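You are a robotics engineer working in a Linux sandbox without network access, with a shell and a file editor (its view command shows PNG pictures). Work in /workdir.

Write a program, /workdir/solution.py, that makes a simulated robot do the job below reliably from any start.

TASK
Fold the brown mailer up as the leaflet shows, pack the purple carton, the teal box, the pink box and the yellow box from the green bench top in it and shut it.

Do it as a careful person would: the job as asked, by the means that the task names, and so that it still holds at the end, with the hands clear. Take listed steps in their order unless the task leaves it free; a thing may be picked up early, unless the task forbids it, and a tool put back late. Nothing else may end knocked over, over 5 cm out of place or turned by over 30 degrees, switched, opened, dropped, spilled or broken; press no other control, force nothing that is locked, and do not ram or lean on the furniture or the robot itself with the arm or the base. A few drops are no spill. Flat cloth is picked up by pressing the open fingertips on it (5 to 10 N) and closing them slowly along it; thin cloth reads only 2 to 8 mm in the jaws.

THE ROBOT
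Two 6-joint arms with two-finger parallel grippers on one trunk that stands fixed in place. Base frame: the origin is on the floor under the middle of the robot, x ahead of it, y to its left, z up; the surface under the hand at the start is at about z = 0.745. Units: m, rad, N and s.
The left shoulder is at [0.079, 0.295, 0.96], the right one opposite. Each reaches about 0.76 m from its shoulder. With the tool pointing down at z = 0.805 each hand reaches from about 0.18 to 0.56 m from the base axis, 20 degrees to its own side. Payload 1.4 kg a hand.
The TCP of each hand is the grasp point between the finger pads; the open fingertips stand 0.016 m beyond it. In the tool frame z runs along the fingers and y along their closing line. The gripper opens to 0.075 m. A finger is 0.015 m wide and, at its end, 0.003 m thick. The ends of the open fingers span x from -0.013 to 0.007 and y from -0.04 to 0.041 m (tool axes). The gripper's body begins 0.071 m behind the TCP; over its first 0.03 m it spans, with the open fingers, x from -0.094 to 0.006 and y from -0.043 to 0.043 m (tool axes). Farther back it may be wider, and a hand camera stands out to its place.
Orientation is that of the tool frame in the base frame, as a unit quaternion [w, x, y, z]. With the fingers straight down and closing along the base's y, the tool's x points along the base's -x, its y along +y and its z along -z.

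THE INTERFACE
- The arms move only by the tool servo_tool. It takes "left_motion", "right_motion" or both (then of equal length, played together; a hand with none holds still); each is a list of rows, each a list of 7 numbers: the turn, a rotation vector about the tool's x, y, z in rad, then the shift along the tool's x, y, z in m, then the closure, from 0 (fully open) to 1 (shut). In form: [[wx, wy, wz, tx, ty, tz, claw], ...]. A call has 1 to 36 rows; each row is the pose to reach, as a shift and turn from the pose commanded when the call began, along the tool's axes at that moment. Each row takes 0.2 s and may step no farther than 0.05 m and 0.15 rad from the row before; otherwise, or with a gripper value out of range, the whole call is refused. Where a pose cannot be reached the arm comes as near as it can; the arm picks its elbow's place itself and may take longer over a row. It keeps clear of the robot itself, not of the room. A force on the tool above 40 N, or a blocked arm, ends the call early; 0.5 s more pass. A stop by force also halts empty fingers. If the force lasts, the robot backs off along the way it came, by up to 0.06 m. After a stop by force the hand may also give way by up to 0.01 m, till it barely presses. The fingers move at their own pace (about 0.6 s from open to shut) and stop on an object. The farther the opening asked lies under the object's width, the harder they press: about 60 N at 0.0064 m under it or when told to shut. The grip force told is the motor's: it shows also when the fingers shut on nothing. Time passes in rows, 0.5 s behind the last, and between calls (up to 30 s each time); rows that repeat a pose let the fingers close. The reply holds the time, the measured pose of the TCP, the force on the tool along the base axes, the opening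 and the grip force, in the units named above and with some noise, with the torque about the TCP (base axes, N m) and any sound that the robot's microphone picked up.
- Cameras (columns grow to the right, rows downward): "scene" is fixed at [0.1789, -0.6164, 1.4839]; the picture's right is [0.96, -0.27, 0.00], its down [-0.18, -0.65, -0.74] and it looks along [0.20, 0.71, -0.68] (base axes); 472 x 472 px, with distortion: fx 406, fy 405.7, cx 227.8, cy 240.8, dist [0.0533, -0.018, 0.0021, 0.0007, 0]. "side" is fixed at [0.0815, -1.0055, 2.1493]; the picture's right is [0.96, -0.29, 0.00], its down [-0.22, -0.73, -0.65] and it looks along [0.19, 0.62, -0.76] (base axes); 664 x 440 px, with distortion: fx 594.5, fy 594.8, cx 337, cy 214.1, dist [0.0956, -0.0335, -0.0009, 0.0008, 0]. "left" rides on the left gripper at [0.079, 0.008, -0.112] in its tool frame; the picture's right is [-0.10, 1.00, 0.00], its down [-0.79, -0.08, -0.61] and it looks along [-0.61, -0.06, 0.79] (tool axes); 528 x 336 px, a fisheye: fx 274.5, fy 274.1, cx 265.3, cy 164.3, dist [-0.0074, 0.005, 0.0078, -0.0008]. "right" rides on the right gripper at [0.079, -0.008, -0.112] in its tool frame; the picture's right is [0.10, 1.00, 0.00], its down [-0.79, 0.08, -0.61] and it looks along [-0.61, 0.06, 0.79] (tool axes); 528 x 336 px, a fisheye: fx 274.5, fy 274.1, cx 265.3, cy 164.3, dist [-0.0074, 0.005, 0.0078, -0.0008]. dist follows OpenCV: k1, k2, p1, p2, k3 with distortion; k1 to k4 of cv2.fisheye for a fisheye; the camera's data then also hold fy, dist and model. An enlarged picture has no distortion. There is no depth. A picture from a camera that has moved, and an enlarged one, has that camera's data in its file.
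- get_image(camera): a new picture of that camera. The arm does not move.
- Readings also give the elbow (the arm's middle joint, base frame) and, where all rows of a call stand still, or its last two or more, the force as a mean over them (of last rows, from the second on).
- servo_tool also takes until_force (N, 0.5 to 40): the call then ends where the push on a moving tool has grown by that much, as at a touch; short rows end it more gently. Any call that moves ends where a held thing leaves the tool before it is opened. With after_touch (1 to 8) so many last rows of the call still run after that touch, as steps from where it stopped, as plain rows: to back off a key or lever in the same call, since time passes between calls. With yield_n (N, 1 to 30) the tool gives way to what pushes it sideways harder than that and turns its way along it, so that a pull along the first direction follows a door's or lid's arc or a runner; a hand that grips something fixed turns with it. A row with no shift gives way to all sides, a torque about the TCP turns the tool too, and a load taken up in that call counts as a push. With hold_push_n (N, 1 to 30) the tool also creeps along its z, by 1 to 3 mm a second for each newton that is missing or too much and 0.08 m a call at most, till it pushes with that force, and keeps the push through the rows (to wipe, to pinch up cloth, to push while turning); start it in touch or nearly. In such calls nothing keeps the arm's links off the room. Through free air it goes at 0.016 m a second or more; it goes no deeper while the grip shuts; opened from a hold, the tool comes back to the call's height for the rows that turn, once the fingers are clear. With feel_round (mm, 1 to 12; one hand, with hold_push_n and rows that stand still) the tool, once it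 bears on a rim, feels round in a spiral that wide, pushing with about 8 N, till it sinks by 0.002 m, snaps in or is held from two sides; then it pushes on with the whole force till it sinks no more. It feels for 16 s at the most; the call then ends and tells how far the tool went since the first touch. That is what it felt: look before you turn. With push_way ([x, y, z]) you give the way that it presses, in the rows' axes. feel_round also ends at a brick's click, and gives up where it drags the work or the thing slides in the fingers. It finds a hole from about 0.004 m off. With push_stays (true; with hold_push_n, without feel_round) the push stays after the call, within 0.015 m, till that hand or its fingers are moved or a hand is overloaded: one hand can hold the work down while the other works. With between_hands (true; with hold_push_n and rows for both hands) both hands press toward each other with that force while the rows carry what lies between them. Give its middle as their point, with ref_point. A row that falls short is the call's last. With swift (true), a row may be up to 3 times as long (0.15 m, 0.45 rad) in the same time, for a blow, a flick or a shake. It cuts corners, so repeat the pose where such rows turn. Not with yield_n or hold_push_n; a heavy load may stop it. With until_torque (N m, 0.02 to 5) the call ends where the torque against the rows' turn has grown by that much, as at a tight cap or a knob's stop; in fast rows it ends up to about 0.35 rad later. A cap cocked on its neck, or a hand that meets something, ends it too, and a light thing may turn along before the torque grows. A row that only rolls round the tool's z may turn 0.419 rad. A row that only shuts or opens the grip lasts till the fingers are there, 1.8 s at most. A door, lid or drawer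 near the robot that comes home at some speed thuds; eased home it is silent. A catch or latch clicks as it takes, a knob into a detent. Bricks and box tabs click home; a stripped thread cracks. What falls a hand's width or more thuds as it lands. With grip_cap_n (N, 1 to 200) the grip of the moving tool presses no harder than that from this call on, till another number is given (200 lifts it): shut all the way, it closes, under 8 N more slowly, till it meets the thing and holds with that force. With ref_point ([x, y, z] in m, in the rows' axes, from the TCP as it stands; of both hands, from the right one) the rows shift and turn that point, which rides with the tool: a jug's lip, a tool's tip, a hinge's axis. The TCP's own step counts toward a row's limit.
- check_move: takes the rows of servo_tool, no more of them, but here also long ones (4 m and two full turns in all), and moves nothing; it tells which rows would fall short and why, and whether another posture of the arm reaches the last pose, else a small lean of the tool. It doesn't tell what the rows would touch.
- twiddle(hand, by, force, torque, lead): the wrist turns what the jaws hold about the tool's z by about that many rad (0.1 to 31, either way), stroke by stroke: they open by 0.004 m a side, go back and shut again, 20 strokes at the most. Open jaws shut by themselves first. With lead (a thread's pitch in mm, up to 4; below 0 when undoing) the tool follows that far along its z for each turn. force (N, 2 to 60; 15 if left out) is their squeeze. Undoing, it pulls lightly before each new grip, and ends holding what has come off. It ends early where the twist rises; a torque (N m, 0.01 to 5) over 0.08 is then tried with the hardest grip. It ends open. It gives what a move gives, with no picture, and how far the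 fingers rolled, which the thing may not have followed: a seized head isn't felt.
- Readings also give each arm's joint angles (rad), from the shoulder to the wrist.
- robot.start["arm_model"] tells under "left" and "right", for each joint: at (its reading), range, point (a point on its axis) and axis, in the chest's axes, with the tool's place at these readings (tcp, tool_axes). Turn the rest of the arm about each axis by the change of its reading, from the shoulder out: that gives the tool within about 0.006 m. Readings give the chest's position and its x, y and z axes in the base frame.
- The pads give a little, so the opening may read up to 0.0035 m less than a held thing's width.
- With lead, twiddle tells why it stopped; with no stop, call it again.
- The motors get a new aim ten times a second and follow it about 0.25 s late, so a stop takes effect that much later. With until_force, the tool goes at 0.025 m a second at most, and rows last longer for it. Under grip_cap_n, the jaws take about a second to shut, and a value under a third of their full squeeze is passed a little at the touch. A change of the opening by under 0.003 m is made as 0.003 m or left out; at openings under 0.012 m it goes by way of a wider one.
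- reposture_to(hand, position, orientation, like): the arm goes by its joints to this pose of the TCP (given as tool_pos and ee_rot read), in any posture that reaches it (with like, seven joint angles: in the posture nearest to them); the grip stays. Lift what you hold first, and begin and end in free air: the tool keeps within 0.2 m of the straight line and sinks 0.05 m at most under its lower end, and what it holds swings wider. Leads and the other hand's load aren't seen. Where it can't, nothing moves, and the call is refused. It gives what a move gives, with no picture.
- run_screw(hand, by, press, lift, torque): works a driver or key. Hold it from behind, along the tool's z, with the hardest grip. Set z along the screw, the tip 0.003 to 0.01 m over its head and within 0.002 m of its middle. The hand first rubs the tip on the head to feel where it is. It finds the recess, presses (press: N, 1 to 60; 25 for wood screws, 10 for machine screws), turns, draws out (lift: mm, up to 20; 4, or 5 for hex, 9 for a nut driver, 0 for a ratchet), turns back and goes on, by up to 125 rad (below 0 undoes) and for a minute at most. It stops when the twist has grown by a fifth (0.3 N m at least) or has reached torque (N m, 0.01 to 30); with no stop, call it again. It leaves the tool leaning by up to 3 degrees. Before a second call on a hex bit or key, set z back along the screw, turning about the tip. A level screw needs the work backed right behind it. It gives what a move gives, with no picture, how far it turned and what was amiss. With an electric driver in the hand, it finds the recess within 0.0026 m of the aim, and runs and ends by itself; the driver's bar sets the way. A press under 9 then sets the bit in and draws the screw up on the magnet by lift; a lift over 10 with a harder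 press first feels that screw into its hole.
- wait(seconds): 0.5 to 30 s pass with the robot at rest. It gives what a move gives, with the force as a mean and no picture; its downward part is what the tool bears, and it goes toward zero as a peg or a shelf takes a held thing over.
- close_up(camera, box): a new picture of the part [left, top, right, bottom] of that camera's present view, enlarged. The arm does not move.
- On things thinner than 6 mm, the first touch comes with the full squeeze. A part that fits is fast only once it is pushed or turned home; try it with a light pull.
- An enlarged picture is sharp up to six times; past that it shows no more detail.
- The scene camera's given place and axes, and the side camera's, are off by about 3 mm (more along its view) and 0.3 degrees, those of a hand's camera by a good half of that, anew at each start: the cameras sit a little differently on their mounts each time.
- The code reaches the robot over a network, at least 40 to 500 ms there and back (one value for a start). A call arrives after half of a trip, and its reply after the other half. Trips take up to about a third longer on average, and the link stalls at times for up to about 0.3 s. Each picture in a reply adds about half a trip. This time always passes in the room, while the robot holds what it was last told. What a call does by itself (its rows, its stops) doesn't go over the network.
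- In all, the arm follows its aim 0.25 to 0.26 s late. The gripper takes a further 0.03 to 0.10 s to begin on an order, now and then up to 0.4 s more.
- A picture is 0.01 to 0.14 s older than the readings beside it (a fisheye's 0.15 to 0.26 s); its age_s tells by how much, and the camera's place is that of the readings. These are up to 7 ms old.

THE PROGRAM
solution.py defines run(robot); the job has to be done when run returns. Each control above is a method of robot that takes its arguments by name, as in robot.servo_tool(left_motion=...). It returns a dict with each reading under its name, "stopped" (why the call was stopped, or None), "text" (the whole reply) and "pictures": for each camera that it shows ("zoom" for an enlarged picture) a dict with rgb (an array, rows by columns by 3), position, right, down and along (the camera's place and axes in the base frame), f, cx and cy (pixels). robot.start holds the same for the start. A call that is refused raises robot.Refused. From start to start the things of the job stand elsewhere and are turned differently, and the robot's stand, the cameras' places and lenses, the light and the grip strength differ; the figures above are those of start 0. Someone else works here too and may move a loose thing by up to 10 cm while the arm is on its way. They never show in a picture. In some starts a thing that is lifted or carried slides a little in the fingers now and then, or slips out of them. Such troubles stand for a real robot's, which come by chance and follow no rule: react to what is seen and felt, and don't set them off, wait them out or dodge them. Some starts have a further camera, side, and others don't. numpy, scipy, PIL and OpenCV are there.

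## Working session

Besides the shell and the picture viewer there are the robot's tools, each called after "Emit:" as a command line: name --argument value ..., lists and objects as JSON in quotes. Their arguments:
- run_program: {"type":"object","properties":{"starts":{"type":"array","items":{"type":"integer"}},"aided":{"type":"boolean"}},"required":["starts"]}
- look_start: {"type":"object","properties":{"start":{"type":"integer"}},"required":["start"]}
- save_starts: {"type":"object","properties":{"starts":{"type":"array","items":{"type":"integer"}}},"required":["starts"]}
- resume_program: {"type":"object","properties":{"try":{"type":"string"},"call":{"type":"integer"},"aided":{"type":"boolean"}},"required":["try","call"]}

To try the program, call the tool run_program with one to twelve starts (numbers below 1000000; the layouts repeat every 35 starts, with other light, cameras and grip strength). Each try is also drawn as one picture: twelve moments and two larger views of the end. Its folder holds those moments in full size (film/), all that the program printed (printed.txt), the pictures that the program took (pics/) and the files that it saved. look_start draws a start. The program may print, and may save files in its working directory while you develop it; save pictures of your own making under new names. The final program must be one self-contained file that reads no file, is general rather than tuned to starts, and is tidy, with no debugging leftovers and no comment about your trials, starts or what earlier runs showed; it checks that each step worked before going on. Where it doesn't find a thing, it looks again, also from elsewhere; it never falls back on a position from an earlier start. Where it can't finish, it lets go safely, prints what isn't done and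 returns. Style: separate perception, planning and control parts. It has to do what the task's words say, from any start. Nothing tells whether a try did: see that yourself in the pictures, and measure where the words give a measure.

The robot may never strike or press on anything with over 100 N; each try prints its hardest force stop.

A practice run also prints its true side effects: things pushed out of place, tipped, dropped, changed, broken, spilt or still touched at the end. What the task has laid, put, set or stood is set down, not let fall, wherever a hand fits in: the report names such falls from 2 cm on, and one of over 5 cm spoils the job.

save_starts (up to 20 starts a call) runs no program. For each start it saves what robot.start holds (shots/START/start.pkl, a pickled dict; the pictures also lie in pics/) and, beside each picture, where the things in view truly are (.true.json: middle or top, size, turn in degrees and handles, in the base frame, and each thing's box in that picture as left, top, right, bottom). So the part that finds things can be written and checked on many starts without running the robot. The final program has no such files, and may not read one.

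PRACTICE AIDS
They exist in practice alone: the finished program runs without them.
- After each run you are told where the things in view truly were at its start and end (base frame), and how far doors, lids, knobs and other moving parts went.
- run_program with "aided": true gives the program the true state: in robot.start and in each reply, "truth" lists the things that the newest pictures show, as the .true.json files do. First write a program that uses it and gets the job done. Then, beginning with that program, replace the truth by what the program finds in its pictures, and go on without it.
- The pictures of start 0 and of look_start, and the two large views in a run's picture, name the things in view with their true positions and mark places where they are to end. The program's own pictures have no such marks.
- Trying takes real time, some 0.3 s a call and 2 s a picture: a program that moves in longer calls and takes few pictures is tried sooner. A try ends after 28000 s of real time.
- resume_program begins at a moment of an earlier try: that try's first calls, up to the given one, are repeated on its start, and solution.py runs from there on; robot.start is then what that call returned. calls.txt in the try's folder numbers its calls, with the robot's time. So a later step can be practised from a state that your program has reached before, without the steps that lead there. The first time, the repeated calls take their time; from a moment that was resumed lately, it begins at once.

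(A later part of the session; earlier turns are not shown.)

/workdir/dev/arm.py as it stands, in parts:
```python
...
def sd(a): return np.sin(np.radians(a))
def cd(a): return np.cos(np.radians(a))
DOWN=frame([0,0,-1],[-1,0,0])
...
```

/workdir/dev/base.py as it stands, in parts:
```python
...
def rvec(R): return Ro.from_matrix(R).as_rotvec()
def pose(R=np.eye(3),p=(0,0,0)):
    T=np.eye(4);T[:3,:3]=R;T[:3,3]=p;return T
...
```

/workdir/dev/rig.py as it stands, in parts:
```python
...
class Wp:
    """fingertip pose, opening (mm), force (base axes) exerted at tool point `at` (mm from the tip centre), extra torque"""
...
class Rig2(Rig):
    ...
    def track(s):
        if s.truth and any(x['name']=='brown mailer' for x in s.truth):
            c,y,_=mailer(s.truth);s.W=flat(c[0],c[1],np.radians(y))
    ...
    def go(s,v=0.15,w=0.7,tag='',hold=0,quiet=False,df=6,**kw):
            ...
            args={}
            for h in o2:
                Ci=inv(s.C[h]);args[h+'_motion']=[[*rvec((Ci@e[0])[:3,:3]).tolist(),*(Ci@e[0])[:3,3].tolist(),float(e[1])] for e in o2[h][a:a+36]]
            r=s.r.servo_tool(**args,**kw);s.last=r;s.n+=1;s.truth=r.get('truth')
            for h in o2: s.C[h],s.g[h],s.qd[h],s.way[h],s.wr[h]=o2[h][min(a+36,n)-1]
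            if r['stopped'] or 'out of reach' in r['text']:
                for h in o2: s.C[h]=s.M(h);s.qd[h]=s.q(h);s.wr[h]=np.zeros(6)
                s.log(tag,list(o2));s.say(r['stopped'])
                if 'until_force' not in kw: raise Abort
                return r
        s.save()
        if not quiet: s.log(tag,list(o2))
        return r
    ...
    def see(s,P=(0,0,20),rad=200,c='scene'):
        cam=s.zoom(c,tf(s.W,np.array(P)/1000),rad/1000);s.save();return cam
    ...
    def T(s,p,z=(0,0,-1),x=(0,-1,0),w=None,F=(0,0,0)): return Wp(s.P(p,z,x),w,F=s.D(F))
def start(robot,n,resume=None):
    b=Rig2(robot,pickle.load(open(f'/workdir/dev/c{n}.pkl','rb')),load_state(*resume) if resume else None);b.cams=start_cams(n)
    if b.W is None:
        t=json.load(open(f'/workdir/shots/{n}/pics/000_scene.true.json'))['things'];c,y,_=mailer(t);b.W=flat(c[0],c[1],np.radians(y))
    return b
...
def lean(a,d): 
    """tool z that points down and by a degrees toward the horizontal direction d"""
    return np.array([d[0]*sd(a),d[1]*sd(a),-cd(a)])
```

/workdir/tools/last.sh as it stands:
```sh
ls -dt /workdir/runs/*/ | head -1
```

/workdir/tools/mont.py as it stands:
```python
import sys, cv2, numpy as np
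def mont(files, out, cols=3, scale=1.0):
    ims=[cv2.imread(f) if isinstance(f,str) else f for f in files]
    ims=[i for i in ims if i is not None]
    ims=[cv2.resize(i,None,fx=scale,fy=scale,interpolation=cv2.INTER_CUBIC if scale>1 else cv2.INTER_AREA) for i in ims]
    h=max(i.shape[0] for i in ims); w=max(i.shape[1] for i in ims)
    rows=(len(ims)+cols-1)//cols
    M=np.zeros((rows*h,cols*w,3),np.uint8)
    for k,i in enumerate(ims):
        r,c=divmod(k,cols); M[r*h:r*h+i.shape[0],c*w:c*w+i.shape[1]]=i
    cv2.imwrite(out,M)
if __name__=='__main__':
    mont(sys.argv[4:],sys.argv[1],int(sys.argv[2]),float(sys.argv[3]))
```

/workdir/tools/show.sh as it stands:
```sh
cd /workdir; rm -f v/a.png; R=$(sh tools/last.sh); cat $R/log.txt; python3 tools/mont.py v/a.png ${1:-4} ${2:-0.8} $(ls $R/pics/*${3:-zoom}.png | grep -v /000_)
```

```bash
cd /workdir; sh tools/show.sh 5 0.55
```

```text
#3 press r(62 -96 -1) e(2 -5 -2) r(-1 -0 1) F(0.3 -3.3 -22.5) w75.1 | [0.358, 0.012, 0.746] -88.0 0 
#4 pinch r(62 -95 -1) e(2 -5 -3) r(-1 -1 1) F(0.6 -2.9 -24.3) w71.1 | [0.357, 0.012, 0.747] -88.0 0 
#6 turn r(61 -88 18) e(1 -4 -3) r(-0 -1 1) F(-0.2 -0.9 -19.6) w68.0 | [0.357, 0.012, 0.746] -89.0 0 front=33.7
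#8 open r(60 -93 19) e(-0 -7 -2) r(-1 0 -0) F(0.1 -0.6 -19.3) w74.2 | [0.36, 0.012, 0.747] -88.0 0 front=8.4
#9 back r(61 -101 -1) e(1 -9 -2) r(-2 0 0) F(0.4 -2.7 -21.3) w74.9 
#10 pinch r(61 -96 -1) e(1 -7 -2) r(-2 -1 0) F(0.9 -2.6 -25.2) w64.3 | [0.359, 0.012, 0.747] -88.0 0 front=8.3
#12 turn r(60 -88 17) e(0 -6 -2) r(-1 -1 -0) F(-0.0 -0.4 -19.9) w64.3 | [0.359, 0.012, 0.747] -88.0 0 front=40.1
#14 open r(61 -93 19) e(1 -6 -2) r(-2 0 -0) F(-0.1 -0.7 -19.1) w74.2 | [0.359, 0.012, 0.747] -88.0 0 front=14.0
#15 back r(62 -101 -1) e(2 -9 -2) r(-2 0 0) F(0.1 -2.8 -20.4) w74.9 | [0.359, 0.012, 0.747] -88.0 0 front=12.5
#16 pinch r(63 -97 -1) e(3 -8 -3) r(-2 -1 0) F(0.7 -2.6 -24.7) w64.1 | [0.358, 0.012, 0.747] -89.0 0 front=11.6
#18 turn r(61 -89 17) e(1 -7 -1) r(-2 -1 0) F(0.1 -0.8 -20.9) w63.0 | [0.358, 0.012, 0.746] -89.0 0 front=43.9
#20 open r(61 -94 19) e(1 -7 -2) r(-2 -0 -0) F(-0.2 -0.5 -19.0) w74.2 | [0.358, 0.012, 0.747] -89.0 0 front=17.1
#21 back r(64 -103 -1) e(4 -11 -2) r(-3 0 0) F(0.0 -2.7 -19.9) w74.9 | [0.358, 0.012, 0.747] -89.0 0 front=15.2
#22 pinch r(63 -97 -1) e(3 -8 -2) r(-2 -1 0) F(0.5 -2.7 -23.7) w63.2 | [0.357, 0.012, 0.747] -89.0 0 front=14.4
#24 turn r(62 -89 17) e(2 -7 -2) r(-1 -1 0) F(-0.1 -0.5 -20.3) w62.8 | [0.357, 0.012, 0.747] -89.0 0 front=46.6
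#26  r(62 -95 9) e(2 -10 -1) r(-2 -0 0) F(0.2 -0.3 -13.4) w62.6 | [0.357, 0.012, 0.747] -89.0 0 front=31.0
#27 clamp r(62 -80 11) e(2 -24 8) r(-4 -2 -0) F(1.6 2.2 -19.8) w62.3 | [0.371, 0.012, 0.746] -90.0 0 front=34.0
#29 open r(62 -81 10) e(2 -10 3) r(-2 -0 -1) F(0.3 0.8 -10.7) w62.3 | [0.371, 0.012, 0.746] -90.0 0 front=31.8
#30  r(53 -55 92) e(-7 5 7) r(1 1 -0) F(1.1 -0.2 -4.6) w50.6 | [0.378, 0.012, 0.746] -89.0 0 front=22.4
```

```bash
cd /workdir; cat > solution.py <<'E'
import sys; sys.path.insert(0,'/workdir/dev')
from rig import *
RESUME=('018_start13',2)
@guarded
def run(robot):
    b=start(robot,13,RESUME)
    def F(a,N,d,w=75,z=0,grip=None): return b.F([60,-59+d,2.8+z],lean(-a,(0,1)),(1,0,0),w,(0,1,0),F=(0,0,-N),grip=w if grip is None else grip)
    S=lambda: b.see((60,-70,30),90)
    W=lambda: b.last['right_grip_width']*1000
    b.go(right=F(-2.3,26,5),v=.03,hold=1,tag='press')
    b.go(right=F(-2.3,26,5,71,grip=66),hold=3,grip_cap_n=9,tag='pinch');w=W()
    b.go(right=[F(a,26,5,w,grip=w-4) for a in (6,14,22,30)]+[F(30,20,5,w+1,grip=75),F(30,2,5,75)],w=.4,tag='turn');S()
    b.track()
    b.go(right=[F(15,0,7,z=8),F(0,0,9,z=6),F(0,20,9)],w=.5,v=.05,hold=1,tag='plant')
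    b.go(right=F(0,20,9,72,grip=60),hold=4,grip_cap_n=7,tag='pinch');w=W()
    b.go(right=[F(a,20,9,w-a/10,grip=w-10) for a in (8,16,24,30)],w=.4,tag='turn');S()
    b.go(right=[F(30,15,9,w,grip=75),F(30,2,9,75)],tag='open')
    b.track()
    b.go(right=[F(15,0,15,z=8),F(0,0,21,z=6),F(0,20,21)],w=.5,v=.05,hold=1,tag='plant')
    for x in (60,45,25,4):
        b.go(right=F(0,20,21,x),hold=4,v=.03,tag=x);S()
        if W()>x+5:
            b.go(right=[F(a,20,21,W(),grip=x) for a in (8,16,8,0)],w=.4,tag='rock')
    b.go(right=F(0,10,21,50),hold=2,tag='open')
    b.go(right=F(0,0,21,50,z=80));S()
E
python3 tools/dry.py 13
```

```text
#22  r(60 -63 83) e(-0 -0 -0) r(-0 -0 -0) F(0.0 0.0 0.0) w50.0 
```

Emit:
resume_program --try "018_start13" --call 2 --aided true

```text
start 13: the program ran to its end; ended at 21 s after 7 calls; force stops 0; side effects: none; picture: runs/020_start13/film.png
truly, at the start (base frame, m): brown mailer middle [0.358, 0.012, 0.746], turned -88.0 degrees; purple carton middle [0.248, -0.214, 0.759], turned -167.0 degrees; brown mailer inside top [0.362, 0.012, 0.748], turned -88.0 degrees; teal box middle [0.576, -0.26, 0.753], turned 118.0 degrees; pink box middle [0.549, 0.268, 0.753], turned 174.0 degrees; yellow box middle [0.283, 0.4, 0.753], turned -53.0 degrees; brown mailer right front ear middle [0.27, -0.112, 0.746], turned to -0.0 degrees (shut 90.0, open 0.0); brown mailer right outer wall middle [0.362, -0.121, 0.746], turned to -0.0 degrees (shut 90.0, open 0.0); brown mailer right wall top middle [0.363, -0.158, 0.746], turned to 0.0 degrees (shut 90.0, open 0.0); brown mailer front wall middle [0.266, 0.009, 0.746], turned to 0.0 degrees (shut 90.0, open 0.0); brown mailer right inner wall middle [0.364, -0.195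, 0.746], turned to 0.0 degrees (shut 90.0, open 0.0); brown mailer right back ear middle [0.453, -0.107, 0.746], turned to 0.0 degrees (shut 90.0, open 0.0); brown mailer back wall middle [0.451, 0.014, 0.746], turned to -0.0 degrees (shut 90.0, open 0.0); brown mailer left front ear middle [0.263, 0.131, 0.746], turned to -0.0 degrees (shut 90.0, open 0.0); brown mailer left outer wall middle [0.355, 0.144, 0.746], turned to -0.0 degrees (shut 90.0, open 0.0); brown mailer left wall top middle [0.354, 0.182, 0.746], turned to 0.0 degrees (shut 90.0, open 0.0)
truly, at the end (base frame, m): brown mailer middle [0.357, 0.012, 0.746], turned -88.0 degrees; purple carton middle [0.248, -0.214, 0.759], turned -167.0 degrees; brown mailer inside top [0.361, 0.012, 0.748], turned -88.0 degrees; teal box middle [0.576, -0.26, 0.753], turned 118.0 degrees; pink box middle [0.549, 0.268, 0.753], turned 174.0 degrees; yellow box middle [0.283, 0.4, 0.753], turned -53.0 degrees; brown mailer right front ear middle [0.276, -0.112, 0.767], turned to 0.0 degrees (shut 90.0, open 0.0); brown mailer front wall middle [0.272, 0.01, 0.768], turned to 39.3 degrees (shut 90.0, open 0.0); brown mailer right outer wall middle [0.361, -0.121, 0.747], turned to 0.0 degrees (shut 90.0, open 0.0); brown mailer right wall top middle [0.362, -0.158, 0.747], turned to -0.0 degrees (shut 90.0, open 0.0); brown mailer right inner wall middle [0.363, -0.195, 0.747], turned to -0.0 degrees (shut 90.0, open 0.0); brown mailer left inner wall middle [0.352, 0.218, 0.747], turned to -0.0 degrees (shut 90.0, open 0.0); brown mailer left wall top middle [0.353, 0.182, 0.747], turned to -0.0 degrees (shut 90.0, open 0.0); brown mailer right back ear middle [0.452, -0.107, 0.747], turned to 0.0 degrees (shut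 90.0, open 0.0); brown mailer left front ear middle [0.27, 0.131, 0.767], turned to -0.0 degrees (shut 90.0, open 0.0); brown mailer back wall middle [0.45, 0.014, 0.746], turned to -0.0 degrees (shut 90.0, open 0.0)
truly, parts that move: brown mailer right front ear turns from 90 (shut) to 0 (open) degrees: -0 at the start, -0 to -0 on the way, 0 at the end; brown mailer right outer wall turns from 90 (shut) to 0 (open) degrees: -0 at the start, -0 to 0.1 on the way, 0 at the end; brown mailer right wall top turns from 90 (shut) to 0 (open) degrees: 0 at the start, 0 to 0 on the way, -0 at the end; brown mailer front wall turns from 90 (shut) to 0 (open) degrees: 0 at the start, 0 to 39.3 on the way, 39.3 at the end; brown mailer right inner wall turns from 90 (shut) to 0 (open) degrees: 0 at the start, 0 to 0 on the way, -0 at the end; brown mailer right back ear turns from 90 (shut) to 0 (open) degrees: 0 at the start, 0 to 0 on the way, 0 at the end; brown mailer back wall turns from 90 (shut) to 0 (open) degrees: -0 at the start, -0 to -0 on the way, -0 at the end; brown mailer left front ear turns from 90 (shut) to 0 (open) degrees: -0 at the start, -0 to -0 on the way, -0 at the end
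```

```bash
cd /workdir; sh tools/show.sh 4 0.55
```

```text
#3 press r(65 -99 -4) e(5 -7 -5) r(-1 -1 1) F(0.3 -4.2 -25.0) w75.1 | [0.358, 0.012, 0.746] -88.0 0 
#4 pinch r(62 -95 -1) e(2 -6 -3) r(-1 -1 1) F(0.7 -3.6 -28.0) w71.1 | [0.357, 0.012, 0.747] -88.0 0 
#5 turn r(61 -90 22) e(1 -4 0) r(-1 -0 -0) F(-0.3 0.9 -0.5) w74.9 | [0.357, 0.012, 0.747] -88.0 0 front=7.8
#7 plant r(65 -99 2) e(5 -11 -1) r(-2 -1 -0) F(0.4 -2.2 -20.8) w74.7 
#8 pinch r(65 -96 0) e(5 -10 -2) r(-2 -2 -0) F(0.8 -2.3 -23.2) w66.2 | [0.357, 0.012, 0.747] -88.0 0 front=8.2
#9 turn r(65 -90 21) e(-0 -0 0) r(0 -0 0) F(0.8 -0.5 -2.0) w63.7 | [0.357, 0.012, 0.746] -88.0 0 front=39.3
stopped in row 8 (right hand): the held thing left the tool; the commanded pose is now the measured one
```

```bash
cd /workdir; cat > solution.py <<'E'
import sys; sys.path.insert(0,'/workdir/dev')
from rig import *
RESUME=('018_start13',1)
@guarded
def run(robot):
    b=start(robot,13,RESUME)
    def F(a,N,d,w=75,z=0,grip=None): return b.F([60,-59+d,2.8+z],lean(-a,(0,1)),(1,0,0),w,(0,1,0),F=(0,0,-N),grip=w if grip is None else grip)
    S=lambda: b.see((60,-70,30),90)
    W=lambda: b.last['right_grip_width']*1000
    def plant(a,d,N):
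        b.go(right=[F(a,0,d,z=12),F(a,0,d,z=4)],v=.05,tag='hover')
        b.go(right=[F(a,0,d,z=-4),F(a,2,d,z=-3),F(a,4,d,z=-2),F(a,8,d),F(a,N,d)],v=.02,hold=1,tag='plant')
    plant(-2.3,5,26)
    b.go(right=F(-2.3,26,5,71,grip=66),hold=3,grip_cap_n=9,tag='pinch');w=W()
    b.go(right=[F(a,26,5,w,grip=w-4) for a in (6,14,22,30)],w=.4,tag='turn')
    b.go(right=[F(30,20,5,w+1,grip=75),F(30,2,5,75)],w=.4,tag='open');S()
    b.track()
    b.go(right=F(20,0,7,z=10),w=.5,v=.05);plant(0,9,20)
    b.go(right=F(0,20,9,72,grip=60),hold=4,grip_cap_n=7,tag='pinch');w=W()
    b.go(right=[F(a,20,9,w-a/10,grip=w-10) for a in (8,16,24,30)],w=.4,tag='turn');S()
    b.go(right=[F(30,15,9,w,grip=75),F(30,2,9,75)],tag='open')
    b.track()
    b.go(right=F(20,0,15,z=10),w=.5,v=.05);plant(0,21,20)
    for x in (60,45,25,4):
        b.go(right=F(0,20,21,x),hold=4,v=.03,tag=x);S()
        if W()>x+5:
            b.go(right=[F(a,20,21,W(),grip=x) for a in (8,16,8,0)],w=.4,tag='rock')
    b.go(right=F(0,10,21,50),hold=2,tag='open')
    b.go(right=F(0,0,21,50,z=80));S()
E
sed -i "s/if 'until_force' not in kw: raise Abort/if 'until_force' not in kw and 'left the tool' not in (r['stopped'] or ''): raise Abort/" dev/rig.py
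python3 tools/dry.py 13
```

```text
#27  r(60 -63 83) e(-0 -0 -0) r(-0 -0 -0) F(0.0 0.0 0.0) w50.0 
```

Emit:
resume_program --try "018_start13" --call 1 --aided true

```text
start 13: the program ran to its end; ended at 58 s after 31 calls; force stops 0; side effects: none; picture: runs/021_start13/film.png
truly, at the start (base frame, m): brown mailer middle [0.358, 0.012, 0.746], turned -88.0 degrees; purple carton middle [0.248, -0.214, 0.759], turned -167.0 degrees; brown mailer inside top [0.362, 0.012, 0.748], turned -88.0 degrees; teal box middle [0.576, -0.26, 0.753], turned 118.0 degrees; pink box middle [0.549, 0.268, 0.753], turned 174.0 degrees; yellow box middle [0.283, 0.4, 0.753], turned -53.0 degrees; brown mailer right front ear middle [0.27, -0.112, 0.746], turned to -0.0 degrees (shut 90.0, open 0.0); brown mailer right outer wall middle [0.362, -0.121, 0.746], turned to -0.0 degrees (shut 90.0, open 0.0); brown mailer right wall top middle [0.363, -0.158, 0.746], turned to 0.0 degrees (shut 90.0, open 0.0); brown mailer front wall middle [0.266, 0.009, 0.746], turned to 0.0 degrees (shut 90.0, open 0.0); brown mailer right inner wall middle [0.364, -0.195, 0.746], turned to 0.0 degrees (shut 90.0, open 0.0); brown mailer right back ear middle [0.453, -0.107, 0.746], turned to 0.0 degrees (shut 90.0, open 0.0); brown mailer back wall middle [0.451, 0.014, 0.746], turned to -0.0 degrees (shut 90.0, open 0.0); brown mailer left front ear middle [0.263, 0.131, 0.746], turned to -0.0 degrees (shut 90.0, open 0.0); brown mailer left outer wall middle [0.355, 0.144, 0.746], turned to -0.0 degrees (shut 90.0, open 0.0); brown mailer left wall top middle [0.354, 0.182, 0.746], turned to 0.0 degrees (shut 90.0, open 0.0)
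truly, at the end (base frame, m): brown mailer middle [0.382, 0.015, 0.747], turned -87.0 degrees; purple carton middle [0.248, -0.214, 0.759], turned -167.0 degrees; brown mailer inside top [0.386, 0.015, 0.748], turned -87.0 degrees; teal box middle [0.576, -0.26, 0.753], turned 118.0 degrees; pink box middle [0.549, 0.268, 0.753], turned 174.0 degrees; yellow box middle [0.283, 0.4, 0.753], turned -53.0 degrees; brown mailer front wall middle [0.292, 0.01, 0.757], turned to 18.5 degrees (shut 90.0, open 0.0); brown mailer right front ear middle [0.299, -0.111, 0.757], turned to 0.0 degrees (shut 90.0, open 0.0); brown mailer right outer wall middle [0.39, -0.117, 0.747], turned to 0.1 degrees (shut 90.0, open 0.0); brown mailer left inner wall middle [0.371, 0.221, 0.747], turned to -0.0 degrees (shut 90.0, open 0.0); brown mailer right wall top middle [0.392, -0.155, 0.747], turned to -0.1 degrees (shut 90.0, open 0.0); brown mailer left wall top middle [0.373, 0.185, 0.747], turned to -0.0 degrees (shut 90.0, open 0.0); brown mailer left front ear middle [0.286, 0.131, 0.757], turned to -0.0 degrees (shut 90.0, open 0.0); brown mailer left outer wall middle [0.375, 0.147, 0.747], turned to 0.0 degrees (shut 90.0, open 0.0); brown mailer right inner wall middle [0.394, -0.191, 0.747], turned to -0.1 degrees (shut 90.0, open 0.0); brown mailer back wall middle [0.475, 0.02, 0.746], turned to 0.0 degrees (shut 90.0, open 0.0)
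truly, parts that move: brown mailer right front ear turns from 90 (shut) to 0 (open) degrees: -0 at the start, -0 to -0 on the way, 0 at the end; brown mailer right outer wall turns from 90 (shut) to 0 (open) degrees: -0 at the start, -0 to 0.7 on the way, 0.1 at the end; brown mailer right wall top turns from 90 (shut) to 0 (open) degrees: 0 at the start, -0.1 to 0 on the way, -0.1 at the end; brown mailer front wall turns from 90 (shut) to 0 (open) degrees: 0 at the start, 0 to 42.6 on the way, 18.5 at the end; brown mailer right inner wall turns from 90 (shut) to 0 (open) degrees: 0 at the start, -0.1 to 0 on the way, -0.1 at the end; brown mailer right back ear turns from 90 (shut) to 0 (open) degrees: 0 at the start, 0 to 0.1 on the way, 0.1 at the end; brown mailer back wall turns from 90 (shut) to 0 (open) degrees: -0 at the start, -0 to -0 on the way, 0 at the end; brown mailer left front ear turns from 90 (shut) to 0 (open) degrees: -0 at the start, -0 to -0 on the way, -0 at the end
```

```bash
cd /workdir; sh tools/show.sh 4 0.55
```

```text
#2 hover r(60 -92 3) e(0 -1 -2) r(-0 -0 0) F(0.0 -0.0 1.2) w75.1 | [0.358, 0.012, 0.746] -88.0 0 
#3 plant r(60 -96 -2) e(0 -4 -4) r(-1 0 1) F(0.4 -3.9 -25.9) w74.9 
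#4 pinch r(60 -94 -2) e(0 -5 -3) r(-1 -1 1) F(0.8 -3.5 -28.4) w72.4 | [0.358, 0.012, 0.746] -89.0 0 
#5 turn r(58 -86 18) e(-2 -1 -3) r(0 -0 1) F(0.0 -1.5 -23.8) w70.4 | [0.358, 0.012, 0.746] -89.0 0 front=34.3
#6 open r(59 -90 22) e(-1 -3 0) r(-0 -0 -0) F(0.1 0.6 -1.4) w74.9 | [0.358, 0.012, 0.747] -89.0 0 front=11.8
#8  r(61 -92 26) e(1 -5 0) r(-1 0 0) F(0.1 0.8 0.3) w75.1 
#9 hover r(60 -90 6) e(0 -3 -1) r(-1 -0 -0) F(0.1 0.5 0.0) w75.1 
#10 plant r(61 -92 -1) e(1 -5 -4) r(-1 -0 -0) F(0.3 -2.9 -19.1) w75.1 | [0.358, 0.012, 0.746] -89.0 0 front=11.8
#11 pinch r(60 -91 0) e(-0 -5 -2) r(-1 -0 -0) F(0.6 -2.5 -21.5) w73.1 | [0.358, 0.012, 0.746] -89.0 0 front=12.2
#12 turn r(59 -86 17) e(-1 -5 -3) r(-1 -0 -0) F(0.0 -0.1 -17.1) w65.9 | [0.359, 0.012, 0.746] -88.0 0 front=42.6 Router=0.7
#14 open r(59 -89 22) e(-1 -7 1) r(-2 -1 -1) F(0.4 1.0 -2.2) w74.7 | [0.359, 0.012, 0.747] -88.0 0 front=17.3 Router=0.7
#15  r(58 -81 27) e(-2 -2 2) r(-1 0 -0) F(0.7 -0.0 -2.6) w74.9 | [0.36, 0.012, 0.747] -88.0 0 front=17.3
#16 hover r(61 -81 7) e(1 -5 0) r(-1 -0 -0) F(0.1 0.8 -0.2) w74.9 | [0.367, 0.014, 0.747] -88.0 0 front=14.9
#17 plant r(60 -80 -1) e(-0 -5 -3) r(-1 0 -0) F(0.3 -2.8 -19.4) w75.1 | [0.369, 0.015, 0.747] -88.0 0 front=14.1
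#18 60 r(60 -80 1) e(-0 -12 -2) r(-2 -1 -0) F(1.3 -1.2 -22.4) w71.8 | [0.37, 0.015, 0.746] -88.0 0 front=15.3
#20 rock r(59 -82 1) e(-1 -8 -2) r(-2 1 -0) F(0.4 -2.2 -19.1) w69.5 | [0.37, 0.015, 0.747] -88.0 0 front=16.0
#21 45 r(60 -81 2) e(-0 -20 -1) r(-4 -1 0) F(1.9 0.3 -24.0) w69.3 | [0.37, 0.015, 0.747] -88.0 0 front=17.7
#23 rock r(59 -81 1) e(-1 -9 -2) r(-2 1 0) F(0.5 -2.0 -19.0) w69.1 | [0.37, 0.015, 0.747] -88.0 0 front=16.0
#24 25 r(60 -80 3) e(-0 -29 -0) r(-5 -1 0) F(2.5 2.0 -24.4) w68.9 | [0.37, 0.015, 0.747] -88.0 0 front=19.4
#26 rock r(59 -81 1) e(-1 -9 -2) r(-3 1 0) F(0.4 -1.9 -19.1) w68.9 | [0.37, 0.015, 0.747] -88.0 0 front=16.7
#27 4 r(61 -78 3) e(1 -38 1) r(-7 -2 0) F(2.9 3.6 -24.6) w68.8 | [0.37, 0.015, 0.747] -88.0 0 front=21.3
#29 rock r(60 -82 1) e(-0 -10 -2) r(-2 1 0) F(0.4 -1.9 -17.7) w65.3 | [0.371, 0.015, 0.747] -88.0 0 front=16.4
#30 open r(60 -80 2) e(-0 -17 -0) r(-3 -1 0) F(1.5 1.4 -14.5) w65.2 | [0.371, 0.015, 0.747] -88.0 0 front=17.9
#31  r(50 -54 88) e(-10 9 5) r(1 2 0) F(1.2 -0.4 -3.8) w54.2 | [0.382, 0.015, 0.747] -87.0 0 front=18.5
```

```bash
cd /workdir; cat > solution.py <<'E'
import sys; sys.path.insert(0,'/workdir/dev')
from rig import *
RESUME=('021_start13',14)
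@guarded
def run(robot):
    b=start(robot,13,RESUME);b.track()
    zl=lean(20,(1,0));xl=(0,-1,0)
    Hh=lambda z,N: b.T([-70,20,2.8+z],zl,xl,0,F=(0,0,-N))
    b.go(right=[b.T([60,-95,50],lean(-15,(0,1)),(1,0,0),75),b.T([70,-140,50],lean(20,(0,1)),(1,0,0),0)],left=[Hh(120,0),Hh(15,0)])
    b.go(left=[Hh(4,0),Hh(-4,0),Hh(-3,2),Hh(-2,4),Hh(0,8),Hh(0,20)],v=.02,hold=1,tag='hold')
    def Wt(t,f=0,a=20):
        z=lean(a,(0,1));u=np.array([0,-cd(t),sd(t)]);n=np.array([0,sd(t),cd(t)]);E=np.array([70,-59,1.4])+68*u-4*n
        return b.T(E+12*(z if t<90-a else -u),z,(1,0,0),0,F=f*n)
    b.go(right=[b.T([70,-140,8],lean(20,(0,1)),(1,0,0),0),Wt(17)],v=.04,hold=1,tag='under')
    def bend(t0,t1,wait):
        b.go(right=[Wt(t,2*min(1,(t-t0)/20)) for t in np.linspace(t0,t1,int((t1-t0)/8)+2)],v=.04,hold=1,tag=f'to {t1}')
        if wait: b.go(right=Wt(t1,2),hold=wait*5,tag='held')
        b.go(right=[Wt(t,2*max(0,1-(t1-t)/20)) for t in np.linspace(t1,max(t1-50,12),8)],v=.04,hold=1,tag='back')
        return max(t1-50,12)
    t=bend(17,50,0);t=bend(t,50,7);t=bend(t,90,0);t=bend(t,90,7);b.see((30,-60,30),130);t=bend(t,120,0);t=bend(t,120,7);b.see((30,-60,30),130)
    b.go(right=Wt(t),hold=35,tag='rest')
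E
python3 tools/dry.py 13
```

```text
#35 rest r(70 -82 53) e(0 -0 -0) r(-0 -0 -0) F(0.0 -0.0 0.0) w0.0 
```

Emit:
resume_program --try "021_start13" --call 14 --aided true

```text
start 13: the program ran to its end; ended at 30 s after 1 calls; force stops 0; side effects: none; picture: runs/022_start13/film.png
truly, at the start (base frame, m): brown mailer middle [0.358, 0.012, 0.746], turned -88.0 degrees; purple carton middle [0.248, -0.214, 0.759], turned -167.0 degrees; brown mailer inside top [0.362, 0.012, 0.748], turned -88.0 degrees; teal box middle [0.576, -0.26, 0.753], turned 118.0 degrees; pink box middle [0.549, 0.268, 0.753], turned 174.0 degrees; yellow box middle [0.283, 0.4, 0.753], turned -53.0 degrees; brown mailer right front ear middle [0.27, -0.112, 0.746], turned to -0.0 degrees (shut 90.0, open 0.0); brown mailer right outer wall middle [0.362, -0.121, 0.746], turned to -0.0 degrees (shut 90.0, open 0.0); brown mailer right wall top middle [0.363, -0.158, 0.746], turned to 0.0 degrees (shut 90.0, open 0.0); brown mailer front wall middle [0.266, 0.009, 0.746], turned to 0.0 degrees (shut 90.0, open 0.0); brown mailer right inner wall middle [0.364, -0.195, 0.746], turned to 0.0 degrees (shut 90.0, open 0.0); brown mailer right back ear middle [0.453, -0.107, 0.746], turned to 0.0 degrees (shut 90.0, open 0.0); brown mailer back wall middle [0.451, 0.014, 0.746], turned to -0.0 degrees (shut 90.0, open 0.0); brown mailer left front ear middle [0.263, 0.131, 0.746], turned to -0.0 degrees (shut 90.0, open 0.0); brown mailer left outer wall middle [0.355, 0.144, 0.746], turned to -0.0 degrees (shut 90.0, open 0.0); brown mailer left wall top middle [0.354, 0.182, 0.746], turned to 0.0 degrees (shut 90.0, open 0.0)
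truly, at the end (base frame, m): brown mailer middle [0.359, 0.012, 0.747], turned -88.0 degrees; purple carton middle [0.248, -0.214, 0.759], turned -167.0 degrees; brown mailer inside top [0.363, 0.012, 0.748], turned -88.0 degrees; teal box middle [0.576, -0.26, 0.753], turned 118.0 degrees; pink box middle [0.549, 0.268, 0.753], turned 174.0 degrees; yellow box middle [0.283, 0.4, 0.753], turned -53.0 degrees; brown mailer front wall middle [0.268, 0.01, 0.757], turned to 17.3 degrees (shut 90.0, open 0.0); brown mailer right front ear middle [0.272, -0.111, 0.756], turned to 0.0 degrees (shut 90.0, open 0.0); brown mailer right outer wall middle [0.363, -0.12, 0.747], turned to 0.7 degrees (shut 90.0, open 0.0); brown mailer left outer wall middle [0.356, 0.145, 0.747], turned to 0.2 degrees (shut 90.0, open 0.0); brown mailer right wall top middle [0.364, -0.158, 0.747], turned to -0.1 degrees (shut 90.0, open 0.0); brown mailer left wall top middle [0.355, 0.182, 0.747], turned to -0.0 degrees (shut 90.0, open 0.0); brown mailer left inner wall middle [0.354, 0.219, 0.747], turned to -0.0 degrees (shut 90.0, open 0.0); brown mailer left front ear middle [0.266, 0.131, 0.756], turned to -0.0 degrees (shut 90.0, open 0.0); brown mailer left back ear middle [0.448, 0.136, 0.747], turned to -0.0 degrees (shut 90.0, open 0.0); brown mailer right inner wall middle [0.365, -0.194, 0.748], turned to -0.1 degrees (shut 90.0, open 0.0)
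truly, parts that move: brown mailer right front ear turns from 90 (shut) to 0 (open) degrees: -0 at the start, -0 to -0 on the way, 0 at the end; brown mailer right outer wall turns from 90 (shut) to 0 (open) degrees: -0 at the start, -0 to 0.7 on the way, 0.7 at the end; brown mailer right wall top turns from 90 (shut) to 0 (open) degrees: 0 at the start, -0.1 to 0 on the way, -0.1 at the end; brown mailer front wall turns from 90 (shut) to 0 (open) degrees: 0 at the start, 0 to 42.6 on the way, 17.3 at the end; brown mailer right inner wall turns from 90 (shut) to 0 (open) degrees: 0 at the start, -0.1 to 0 on the way, -0.1 at the end; brown mailer right back ear turns from 90 (shut) to 0 (open) degrees: 0 at the start, 0 to 0 on the way, 0 at the end; brown mailer back wall turns from 90 (shut) to 0 (open) degrees: -0 at the start, -0 to -0 on the way, -0 at the end; brown mailer left front ear turns from 90 (shut) to 0 (open) degrees: -0 at the start, -0 to -0 on the way, -0 at the end
```

```bash
cd /workdir; sh tools/show.sh 4 0.55
```

```text
#15  l(-122 9 134) e(-1 1 1) r(0 0 0) F(-2.7 0.6 4.9) w0.0 r(58 -92 38) e(0 0 -0) r(-0 0 -0) F(0.1 -0.5 0.9) w74.9 | [0.359, 0.012, 0.747] -88.0 0 front=17.3 Router=0.7 left hand out of reach, approached as far as the arm can: row 5 (row 5: the arm would meet the other arm; short by 0.028 m and 0.052 rad) right hand out of reach, approached as far as the arm can: row 5 (row 5: the arm would meet the other arm; short by 0.005 m and 0.035 rad)
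Nonels: cannot access '/workdir/runs/022_start13//pics/*zoom.png': No such file or directory
Traceback (most recent call last):
  File "/workdir/tools/mont.py", line 13, in <module>
    mont(sys.argv[4:],sys.argv[1],int(sys.argv[2]),float(sys.argv[3]))
    ~~~~^^^^^^^^^^^^^^^^^^^^^^^^^^^^^^^^^^^^^^^^^^^^^^^^^^^^^^^^^^^^^^
  File "/workdir/tools/mont.py", line 6, in mont
    h=max(i.shape[0] for i in ims); w=max(i.shape[1] for i in ims)
ValueError: max() iterable argument is empty
```

```bash
cd /workdir; cat > solution.py <<'E'
import sys; sys.path.insert(0,'/workdir/dev')
from rig import *
RESUME=None
def run(robot):
    b=start(robot,13,RESUME);rng=np.random.default_rng(1)
    b.go(left=b.T([-280,-20,170],w=0),right=b.T([280,-20,170],w=0),quiet=True)
    def rand(h,sg):
        while True:
            a=rng.uniform(0,2*np.pi);l=rng.uniform(0,55)
            R=rot(np.radians(l)*np.array([np.cos(a),np.sin(a),0]))@rot([0,0,rng.uniform(-2.4,2.4)])@DOWN
            p=np.array([rng.uniform(.24,.52),sg*rng.uniform(-.05,.12),rng.uniform(.76,.92)])
            q,e=b.kin[h].ik(pose(R,p),b.q(h),60)
            if e<1e-4 and (np.minimum(q-b.kin[h].rng[:,0],b.kin[h].rng[:,1]-q)>.1).all(): return R,p
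    data=[];t0=time.time()
    for i in range(900):
        P={}
        for h,sg in(('left',1),('right',-1)):
            R,p=rand(h,sg);far=p+[0,sg*.17,0]
            if i%6==5:
                far=np.array([.36,sg*rng.uniform(.12,.3),p[2]]);p=far-[.22,0,0]
                if (i//6+(sg>0))%2: far=p=np.array([.35,sg*.36,.95]);R=DOWN
            P[h]=[pose(R,far+(p-far)*k/35) for k in range(36)]
        g=[float(rng.choice([0,1])) for _ in H]
        args={h+'_motion':[[*rvec((inv(b.C[h])@T)[:3,:3]).tolist(),*(inv(b.C[h])@T)[:3,3].tolist(),gg] for T in P[h]] for h,gg in zip(H,g)}
        try: r=robot.check_move(**args);data.append((P,g,r['text']))
        except robot.Refused as e: data.append((P,g,'REFUSED '+str(e)))
        if time.time()-t0>420: break
    pickle.dump((data,{h:b.q(h) for h in H}),open('probe.pkl','wb'))
E
echo
```

```text
(no output)
```

Emit:
run_program --starts '[13]' --aided true

```text
start 13: the program ran to its end; ended at 186 s after 535 calls; force stops 0; side effects: none; picture: runs/023_start13/film.png
truly, at the start (base frame, m): brown mailer middle [0.358, 0.012, 0.746], turned -88.0 degrees; purple carton middle [0.248, -0.214, 0.759], turned -167.0 degrees; brown mailer inside top [0.362, 0.012, 0.748], turned -88.0 degrees; teal box middle [0.576, -0.26, 0.753], turned 118.0 degrees; pink box middle [0.549, 0.268, 0.753], turned 174.0 degrees; yellow box middle [0.283, 0.4, 0.753], turned -53.0 degrees; brown mailer right front ear middle [0.27, -0.112, 0.746], turned to -0.0 degrees (shut 90.0, open 0.0); brown mailer right outer wall middle [0.362, -0.121, 0.746], turned to -0.0 degrees (shut 90.0, open 0.0); brown mailer right wall top middle [0.363, -0.158, 0.746], turned to 0.0 degrees (shut 90.0, open 0.0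); brown mailer front wall middle [0.266, 0.009, 0.746], turned to 0.0 degrees (shut 90.0, open 0.0); brown mailer right inner wall middle [0.364, -0.195, 0.746], turned to 0.0 degrees (shut 90.0, open 0.0); brown mailer right back ear middle [0.453, -0.107, 0.746], turned to 0.0 degrees (shut 90.0, open 0.0); brown mailer back wall middle [0.451, 0.014, 0.746], turned to -0.0 degrees (shut 90.0, open 0.0); brown mailer left front ear middle [0.263, 0.131, 0.746], turned to -0.0 degrees (shut 90.0, open 0.0); brown mailer left outer wall middle [0.355, 0.144, 0.746], turned to -0.0 degrees (shut 90.0, open 0.0); brown mailer left wall top middle [0.354, 0.182, 0.746], turned to 0.0 degrees (shut 90.0, open 0.0)
truly, at the end (base frame, m): brown mailer middle [0.358, 0.012, 0.746], turned -88.0 degrees; purple carton middle [0.248, -0.214, 0.759], turned -167.0 degrees; brown mailer inside top [0.362, 0.012, 0.748], turned -88.0 degrees; teal box middle [0.576, -0.26, 0.753], turned 118.0 degrees; pink box middle [0.549, 0.268, 0.753], turned 174.0 degrees; yellow box middle [0.283, 0.4, 0.753], turned -53.0 degrees; brown mailer right inner wall middle [0.364, -0.195, 0.746], turned to 0.0 degrees (shut 90.0, open 0.0); brown mailer left inner wall middle [0.353, 0.218, 0.746], turned to 0.0 degrees (shut 90.0, open 0.0); brown mailer right wall top middle [0.363, -0.158, 0.746], turned to 0.0 degrees (shut 90.0, open 0.0); brown mailer left wall top middle [0.354, 0.182, 0.746], turned to 0.0 degrees (shut 90.0, open 0.0); brown mailer right outer wall middle [0.362, -0.121, 0.746], turned to -0.0 degrees (shut 90.0, open 0.0); brown mailer left outer wall middle [0.355, 0.144, 0.746], turned to -0.0 degrees (shut 90.0, open 0.0); brown mailer right front ear middle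 [0.27, -0.112, 0.746], turned to -0.0 degrees (shut 90.0, open 0.0); brown mailer left front ear middle [0.263, 0.131, 0.746], turned to -0.0 degrees (shut 90.0, open 0.0); brown mailer right back ear middle [0.453, -0.107, 0.746], turned to 0.0 degrees (shut 90.0, open 0.0); brown mailer left back ear middle [0.447, 0.135, 0.746], turned to 0.0 degrees (shut 90.0, open 0.0)
truly, parts that move: brown mailer right front ear turns from 90 (shut) to 0 (open) degrees: -0 at the start, -0 to -0 on the way, -0 at the end; brown mailer right outer wall turns from 90 (shut) to 0 (open) degrees: -0 at the start, -0 to -0 on the way, -0 at the end; brown mailer right wall top turns from 90 (shut) to 0 (open) degrees: 0 at the start, 0 to 0 on the way, 0 at the end; brown mailer front wall turns from 90 (shut) to 0 (open) degrees: 0 at the start, 0 to 0 on the way, 0 at the end; brown mailer right inner wall turns from 90 (shut) to 0 (open) degrees: 0 at the start, 0 to 0 on the way, 0 at the end; brown mailer right back ear turns from 90 (shut) to 0 (open) degrees: 0 at the start, 0 to 0 on the way, 0 at the end; brown mailer back wall turns from 90 (shut) to 0 (open) degrees: -0 at the start, -0 to -0 on the way, -0 at the end; brown mailer left front ear turns from 90 (shut) to 0 (open) degrees: -0 at the start, -0 to -0 on the way, -0 at the end
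```

```bash
cd /workdir; python3 - <<'E'
import pickle,glob
d,q=pickle.load(open(glob.glob('runs/023*/probe.pkl')[0],'rb'));print(len(d))
for i in (0,1,2,5): print(d[i][1],d[i][2][:700],'\n')
E
```

```text
534
[1.0, 0.0] right hand would fall short: row 1, 2, 3, 4, 5 (row 1: the arm would meet the robot's body; short by 0.006 m and 0.017 rad; another posture of the arm reaches the last pose) 

[0.0, 0.0] every row is in reach 

[0.0, 1.0] every row is in reach 

[1.0, 1.0] right hand would fall short: row 32, 33, 34, 35, 36 (row 32: the arm would meet the robot's body; short by 0.005 m and 0.0 rad; no clear posture reaches the last pose from here) 
```

```bash
cd /workdir; python3 - <<'E'
import pickle,glob,re,collections
d,q=pickle.load(open(glob.glob('runs/023*/probe.pkl')[0],'rb'))
c=collections.Counter(re.sub(r'[\d.,]+ ?','',l)[:150] for x in d for l in x[2].split('\n'))
for k,v in c.most_common(14): print(v,k)
print([x[2][:330] for x in d if 'other arm' in x[2]][:3])
E
```

```text
339 every row is in reach
44 left hand would fall short: row (row : the arm would meet the other arm; short by m and rad; another posture of the arm reaches the last pose)
39 left hand would fall short: row (row : the arm would meet the robot's body; short by m and rad; no clear posture reaches the last pose from here)
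33 right hand would fall short: row (row : the arm would meet the robot's body; short by m and rad; no clear posture reaches the last pose from here)
27 right hand would fall short: row (row : the arm would meet the other arm; short by m and rad; another posture of the arm reaches the last pose)
17 right hand would fall short: row (row : the arm would meet the robot's body; short by m and rad; no clear posture reaches the last pose from here; it 
12 left hand would fall short: row (row : joint at its end (is at the shoulder); short by m and rad; another posture of the arm reaches the last pose)
12 left hand would fall short: row (row : the arm would meet the robot's body; short by m and rad; no clear posture reaches the last pose from here; it d
9 right hand would fall short: row (row : joint at its end (is at the shoulder); short by m and rad; another posture of the arm reaches the last pose)
2 right hand would fall short: row (row : joint at its end (is at the shoulder); short by m and rad; no clear posture reaches the last pose from here; i
1 right hand would fall short: row (row : the arm would meet the robot's body; short by m and rad; another posture of the arm reaches the last pose)
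1 right hand would fall short: row (row : joint at its end (is at the shoulder); short by m and rad; no clear posture reaches the last pose from here)
1 left hand would fall short: row (row : joint at its end (is at the shoulder); short by m and rad; no clear posture reaches the last pose from here)
['right hand would fall short: row 26 (row 26: the arm would meet the other arm; short by 0.005 m and 0.0 rad; another posture of the arm reaches the last pose)', 'right hand would fall short: row 26 (row 26: the arm would meet the other arm; short by 0.004 m and 0.0 rad; another posture of the arm reaches the last pose)', 'left hand would fall short: row 25 (row 25: the arm would meet the other arm; short by 0.004 m and 0.0 rad; another posture of the arm reaches the last pose)']
```

```bash
cd /workdir; cat > solution.py <<'E'
import sys; sys.path.insert(0,'/workdir/dev')
from rig import *
RESUME=None
def run(robot):
    b=start(robot,13,RESUME);rng=np.random.default_rng(2)
    park={'left':b.T([-280,-20,170],w=0),'right':b.T([280,-20,170],w=0)}
    b.go(**park,quiet=True)
    def rand(h,sg,c=None):
        while True:
            a=rng.uniform(0,2*np.pi);l=rng.uniform(0,50 if c is not None else 40)
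            R=rot(np.radians(l)*np.array([np.cos(a),np.sin(a),0]))@rot([0,0,-sg*rng.uniform(-1.2,2.4)])@DOWN
            p=np.array([rng.uniform(.3,.44),sg*rng.uniform(.03,.1),rng.uniform(.84,.88)]) if c is None else c+[rng.uniform(-.12,.12),0,rng.uniform(-.1,.08)]
            q,e=b.kin[h].ik(pose(R,p),b.q(h),60)
            if e<1e-4 and (np.minimum(q-b.kin[h].rng[:,0],b.kin[h].rng[:,1]-q)>.15).all(): return R,p
    data=[];t0=time.time()
    for i in range(40):
        hs,sg=(('left',1),('right',-1))[i%2];hm=H[1-i%2]
        R,p=rand(hs,sg);ws=float(rng.choice([0,75]))
        try: b.go(**{hs:Wp(pose(R,p),ws)},v=.25,w=.74,quiet=True,hold=1)
        except Abort: continue
        if hasattr(robot,'check_move'):
          for k in range(16):
            R,p=rand(hm,-sg,b.M(hs)[:3,3]);far=p+[0,-sg*.28,0];g=float(rng.choice([0,1]))
            P=[pose(R,far+(p-far)*k/35) for k in range(36)];Ci=inv(b.C[hm])
            try: r=robot.check_move(**{hm+'_motion':[[*rvec((Ci@T)[:3,:3]).tolist(),*(Ci@T)[:3,3].tolist(),g] for T in P]});data.append((hs,b.q(hs),ws,hm,b.q(hm),b.last[hm+'_grip_width'],P,g,r['text']))
            except robot.Refused as e: pass
        b.go(**{hs:Wp(park[hs].T,float(rng.choice([0,75])))},v=.25,w=.74,quiet=True)
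        pickle.dump(data,open('probe.pkl','wb'))
        if time.time()-t0>450: break
E
python3 tools/dry.py 13
```

```text
!! limit  right [ 0.71  0.91  1.02  1.55  2.   -0.68]
!! limit  right [ 0.71  0.91  1.02  1.55  2.   -0.68]
```

Emit:
run_program --starts '[13]'

```text
start 13: the program ran to its end; ended at 290 s after 433 calls; force stops 0; side effects: none; picture: runs/024_start13/film.png
truly, at the start (base frame, m): brown mailer middle [0.358, 0.012, 0.746], turned -88.0 degrees; purple carton middle [0.248, -0.214, 0.759], turned -167.0 degrees; brown mailer inside top [0.362, 0.012, 0.748], turned -88.0 degrees; teal box middle [0.576, -0.26, 0.753], turned 118.0 degrees; pink box middle [0.549, 0.268, 0.753], turned 174.0 degrees; yellow box middle [0.283, 0.4, 0.753], turned -53.0 degrees; brown mailer right front ear middle [0.27, -0.112, 0.746], turned to -0.0 degrees (shut 90.0, open 0.0); brown mailer right outer wall middle [0.362, -0.121, 0.746], turned to -0.0 degrees (shut 90.0, open 0.0); brown mailer right wall top middle [0.363, -0.158, 0.746], turned to 0.0 degrees (shut 90.0, open 0.0); brown mailer front wall middle [0.266, 0.009, 0.746], turned to 0.0 degrees (shut 90.0, open 0.0); brown mailer right inner wall middle [0.364, -0.195, 0.746], turned to 0.0 degrees (shut 90.0, open 0.0); brown mailer right back ear middle [0.453, -0.107, 0.746], turned to 0.0 degrees (shut 90.0, open 0.0); brown mailer back wall middle [0.451, 0.014, 0.746], turned to -0.0 degrees (shut 90.0, open 0.0); brown mailer left front ear middle [0.263, 0.131, 0.746], turned to -0.0 degrees (shut 90.0, open 0.0); brown mailer left outer wall middle [0.355, 0.144, 0.746], turned to -0.0 degrees (shut 90.0, open 0.0); brown mailer left wall top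 middle [0.354, 0.182, 0.746], turned to 0.0 degrees (shut 90.0, open 0.0)
truly, at the end (base frame, m): brown mailer middle [0.358, 0.012, 0.746], turned -88.0 degrees; purple carton middle [0.248, -0.214, 0.759], turned -167.0 degrees; brown mailer inside top [0.362, 0.012, 0.748], turned -88.0 degrees; teal box middle [0.576, -0.26, 0.753], turned 118.0 degrees; pink box middle [0.549, 0.268, 0.753], turned 174.0 degrees; yellow box middle [0.283, 0.4, 0.753], turned -53.0 degrees; brown mailer right inner wall middle [0.364, -0.195, 0.746], turned to 0.0 degrees (shut 90.0, open 0.0); brown mailer left inner wall middle [0.353, 0.218, 0.746], turned to 0.0 degrees (shut 90.0, open 0.0); brown mailer right wall top middle [0.363, -0.158, 0.746], turned to 0.0 degrees (shut 90.0, open 0.0); brown mailer left wall top middle [0.354, 0.182, 0.746], turned to 0.0 degrees (shut 90.0, open 0.0); brown mailer right outer wall middle [0.362, -0.121, 0.746], turned to -0.0 degrees (shut 90.0, open 0.0); brown mailer left outer wall middle [0.355, 0.144, 0.746], turned to -0.0 degrees (shut 90.0, open 0.0); brown mailer left front ear middle [0.263, 0.131, 0.746], turned to -0.0 degrees (shut 90.0, open 0.0); brown mailer right front ear middle [0.27, -0.112, 0.746], turned to -0.0 degrees (shut 90.0, open 0.0); brown mailer right back ear middle [0.453, -0.107, 0.746], turned to 0.0 degrees (shut 90.0, open 0.0); brown mailer left back ear middle [0.447, 0.135, 0.746], turned to 0.0 degrees (shut 90.0, open 0.0)
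truly, parts that move: brown mailer right front ear turns from 90 (shut) to 0 (open) degrees: -0 at the start, -0 to -0 on the way, -0 at the end; brown mailer right outer wall turns from 90 (shut) to 0 (open) degrees: -0 at the start, -0 to -0 on the way, -0 at the end; brown mailer right wall top turns from 90 (shut) to 0 (open) degrees: 0 at the start, 0 to 0 on the way, 0 at the end; brown mailer front wall turns from 90 (shut) to 0 (open) degrees: 0 at the start, 0 to 0 on the way, 0 at the end; brown mailer right inner wall turns from 90 (shut) to 0 (open) degrees: 0 at the start, 0 to 0 on the way, 0 at the end; brown mailer right back ear turns from 90 (shut) to 0 (open) degrees: 0 at the start, 0 to 0 on the way, 0 at the end; brown mailer back wall turns from 90 (shut) to 0 (open) degrees: -0 at the start, -0 to -0 on the way, -0 at the end; brown mailer left front ear turns from 90 (shut) to 0 (open) degrees: -0 at the start, -0 to -0 on the way, -0 at the end
```

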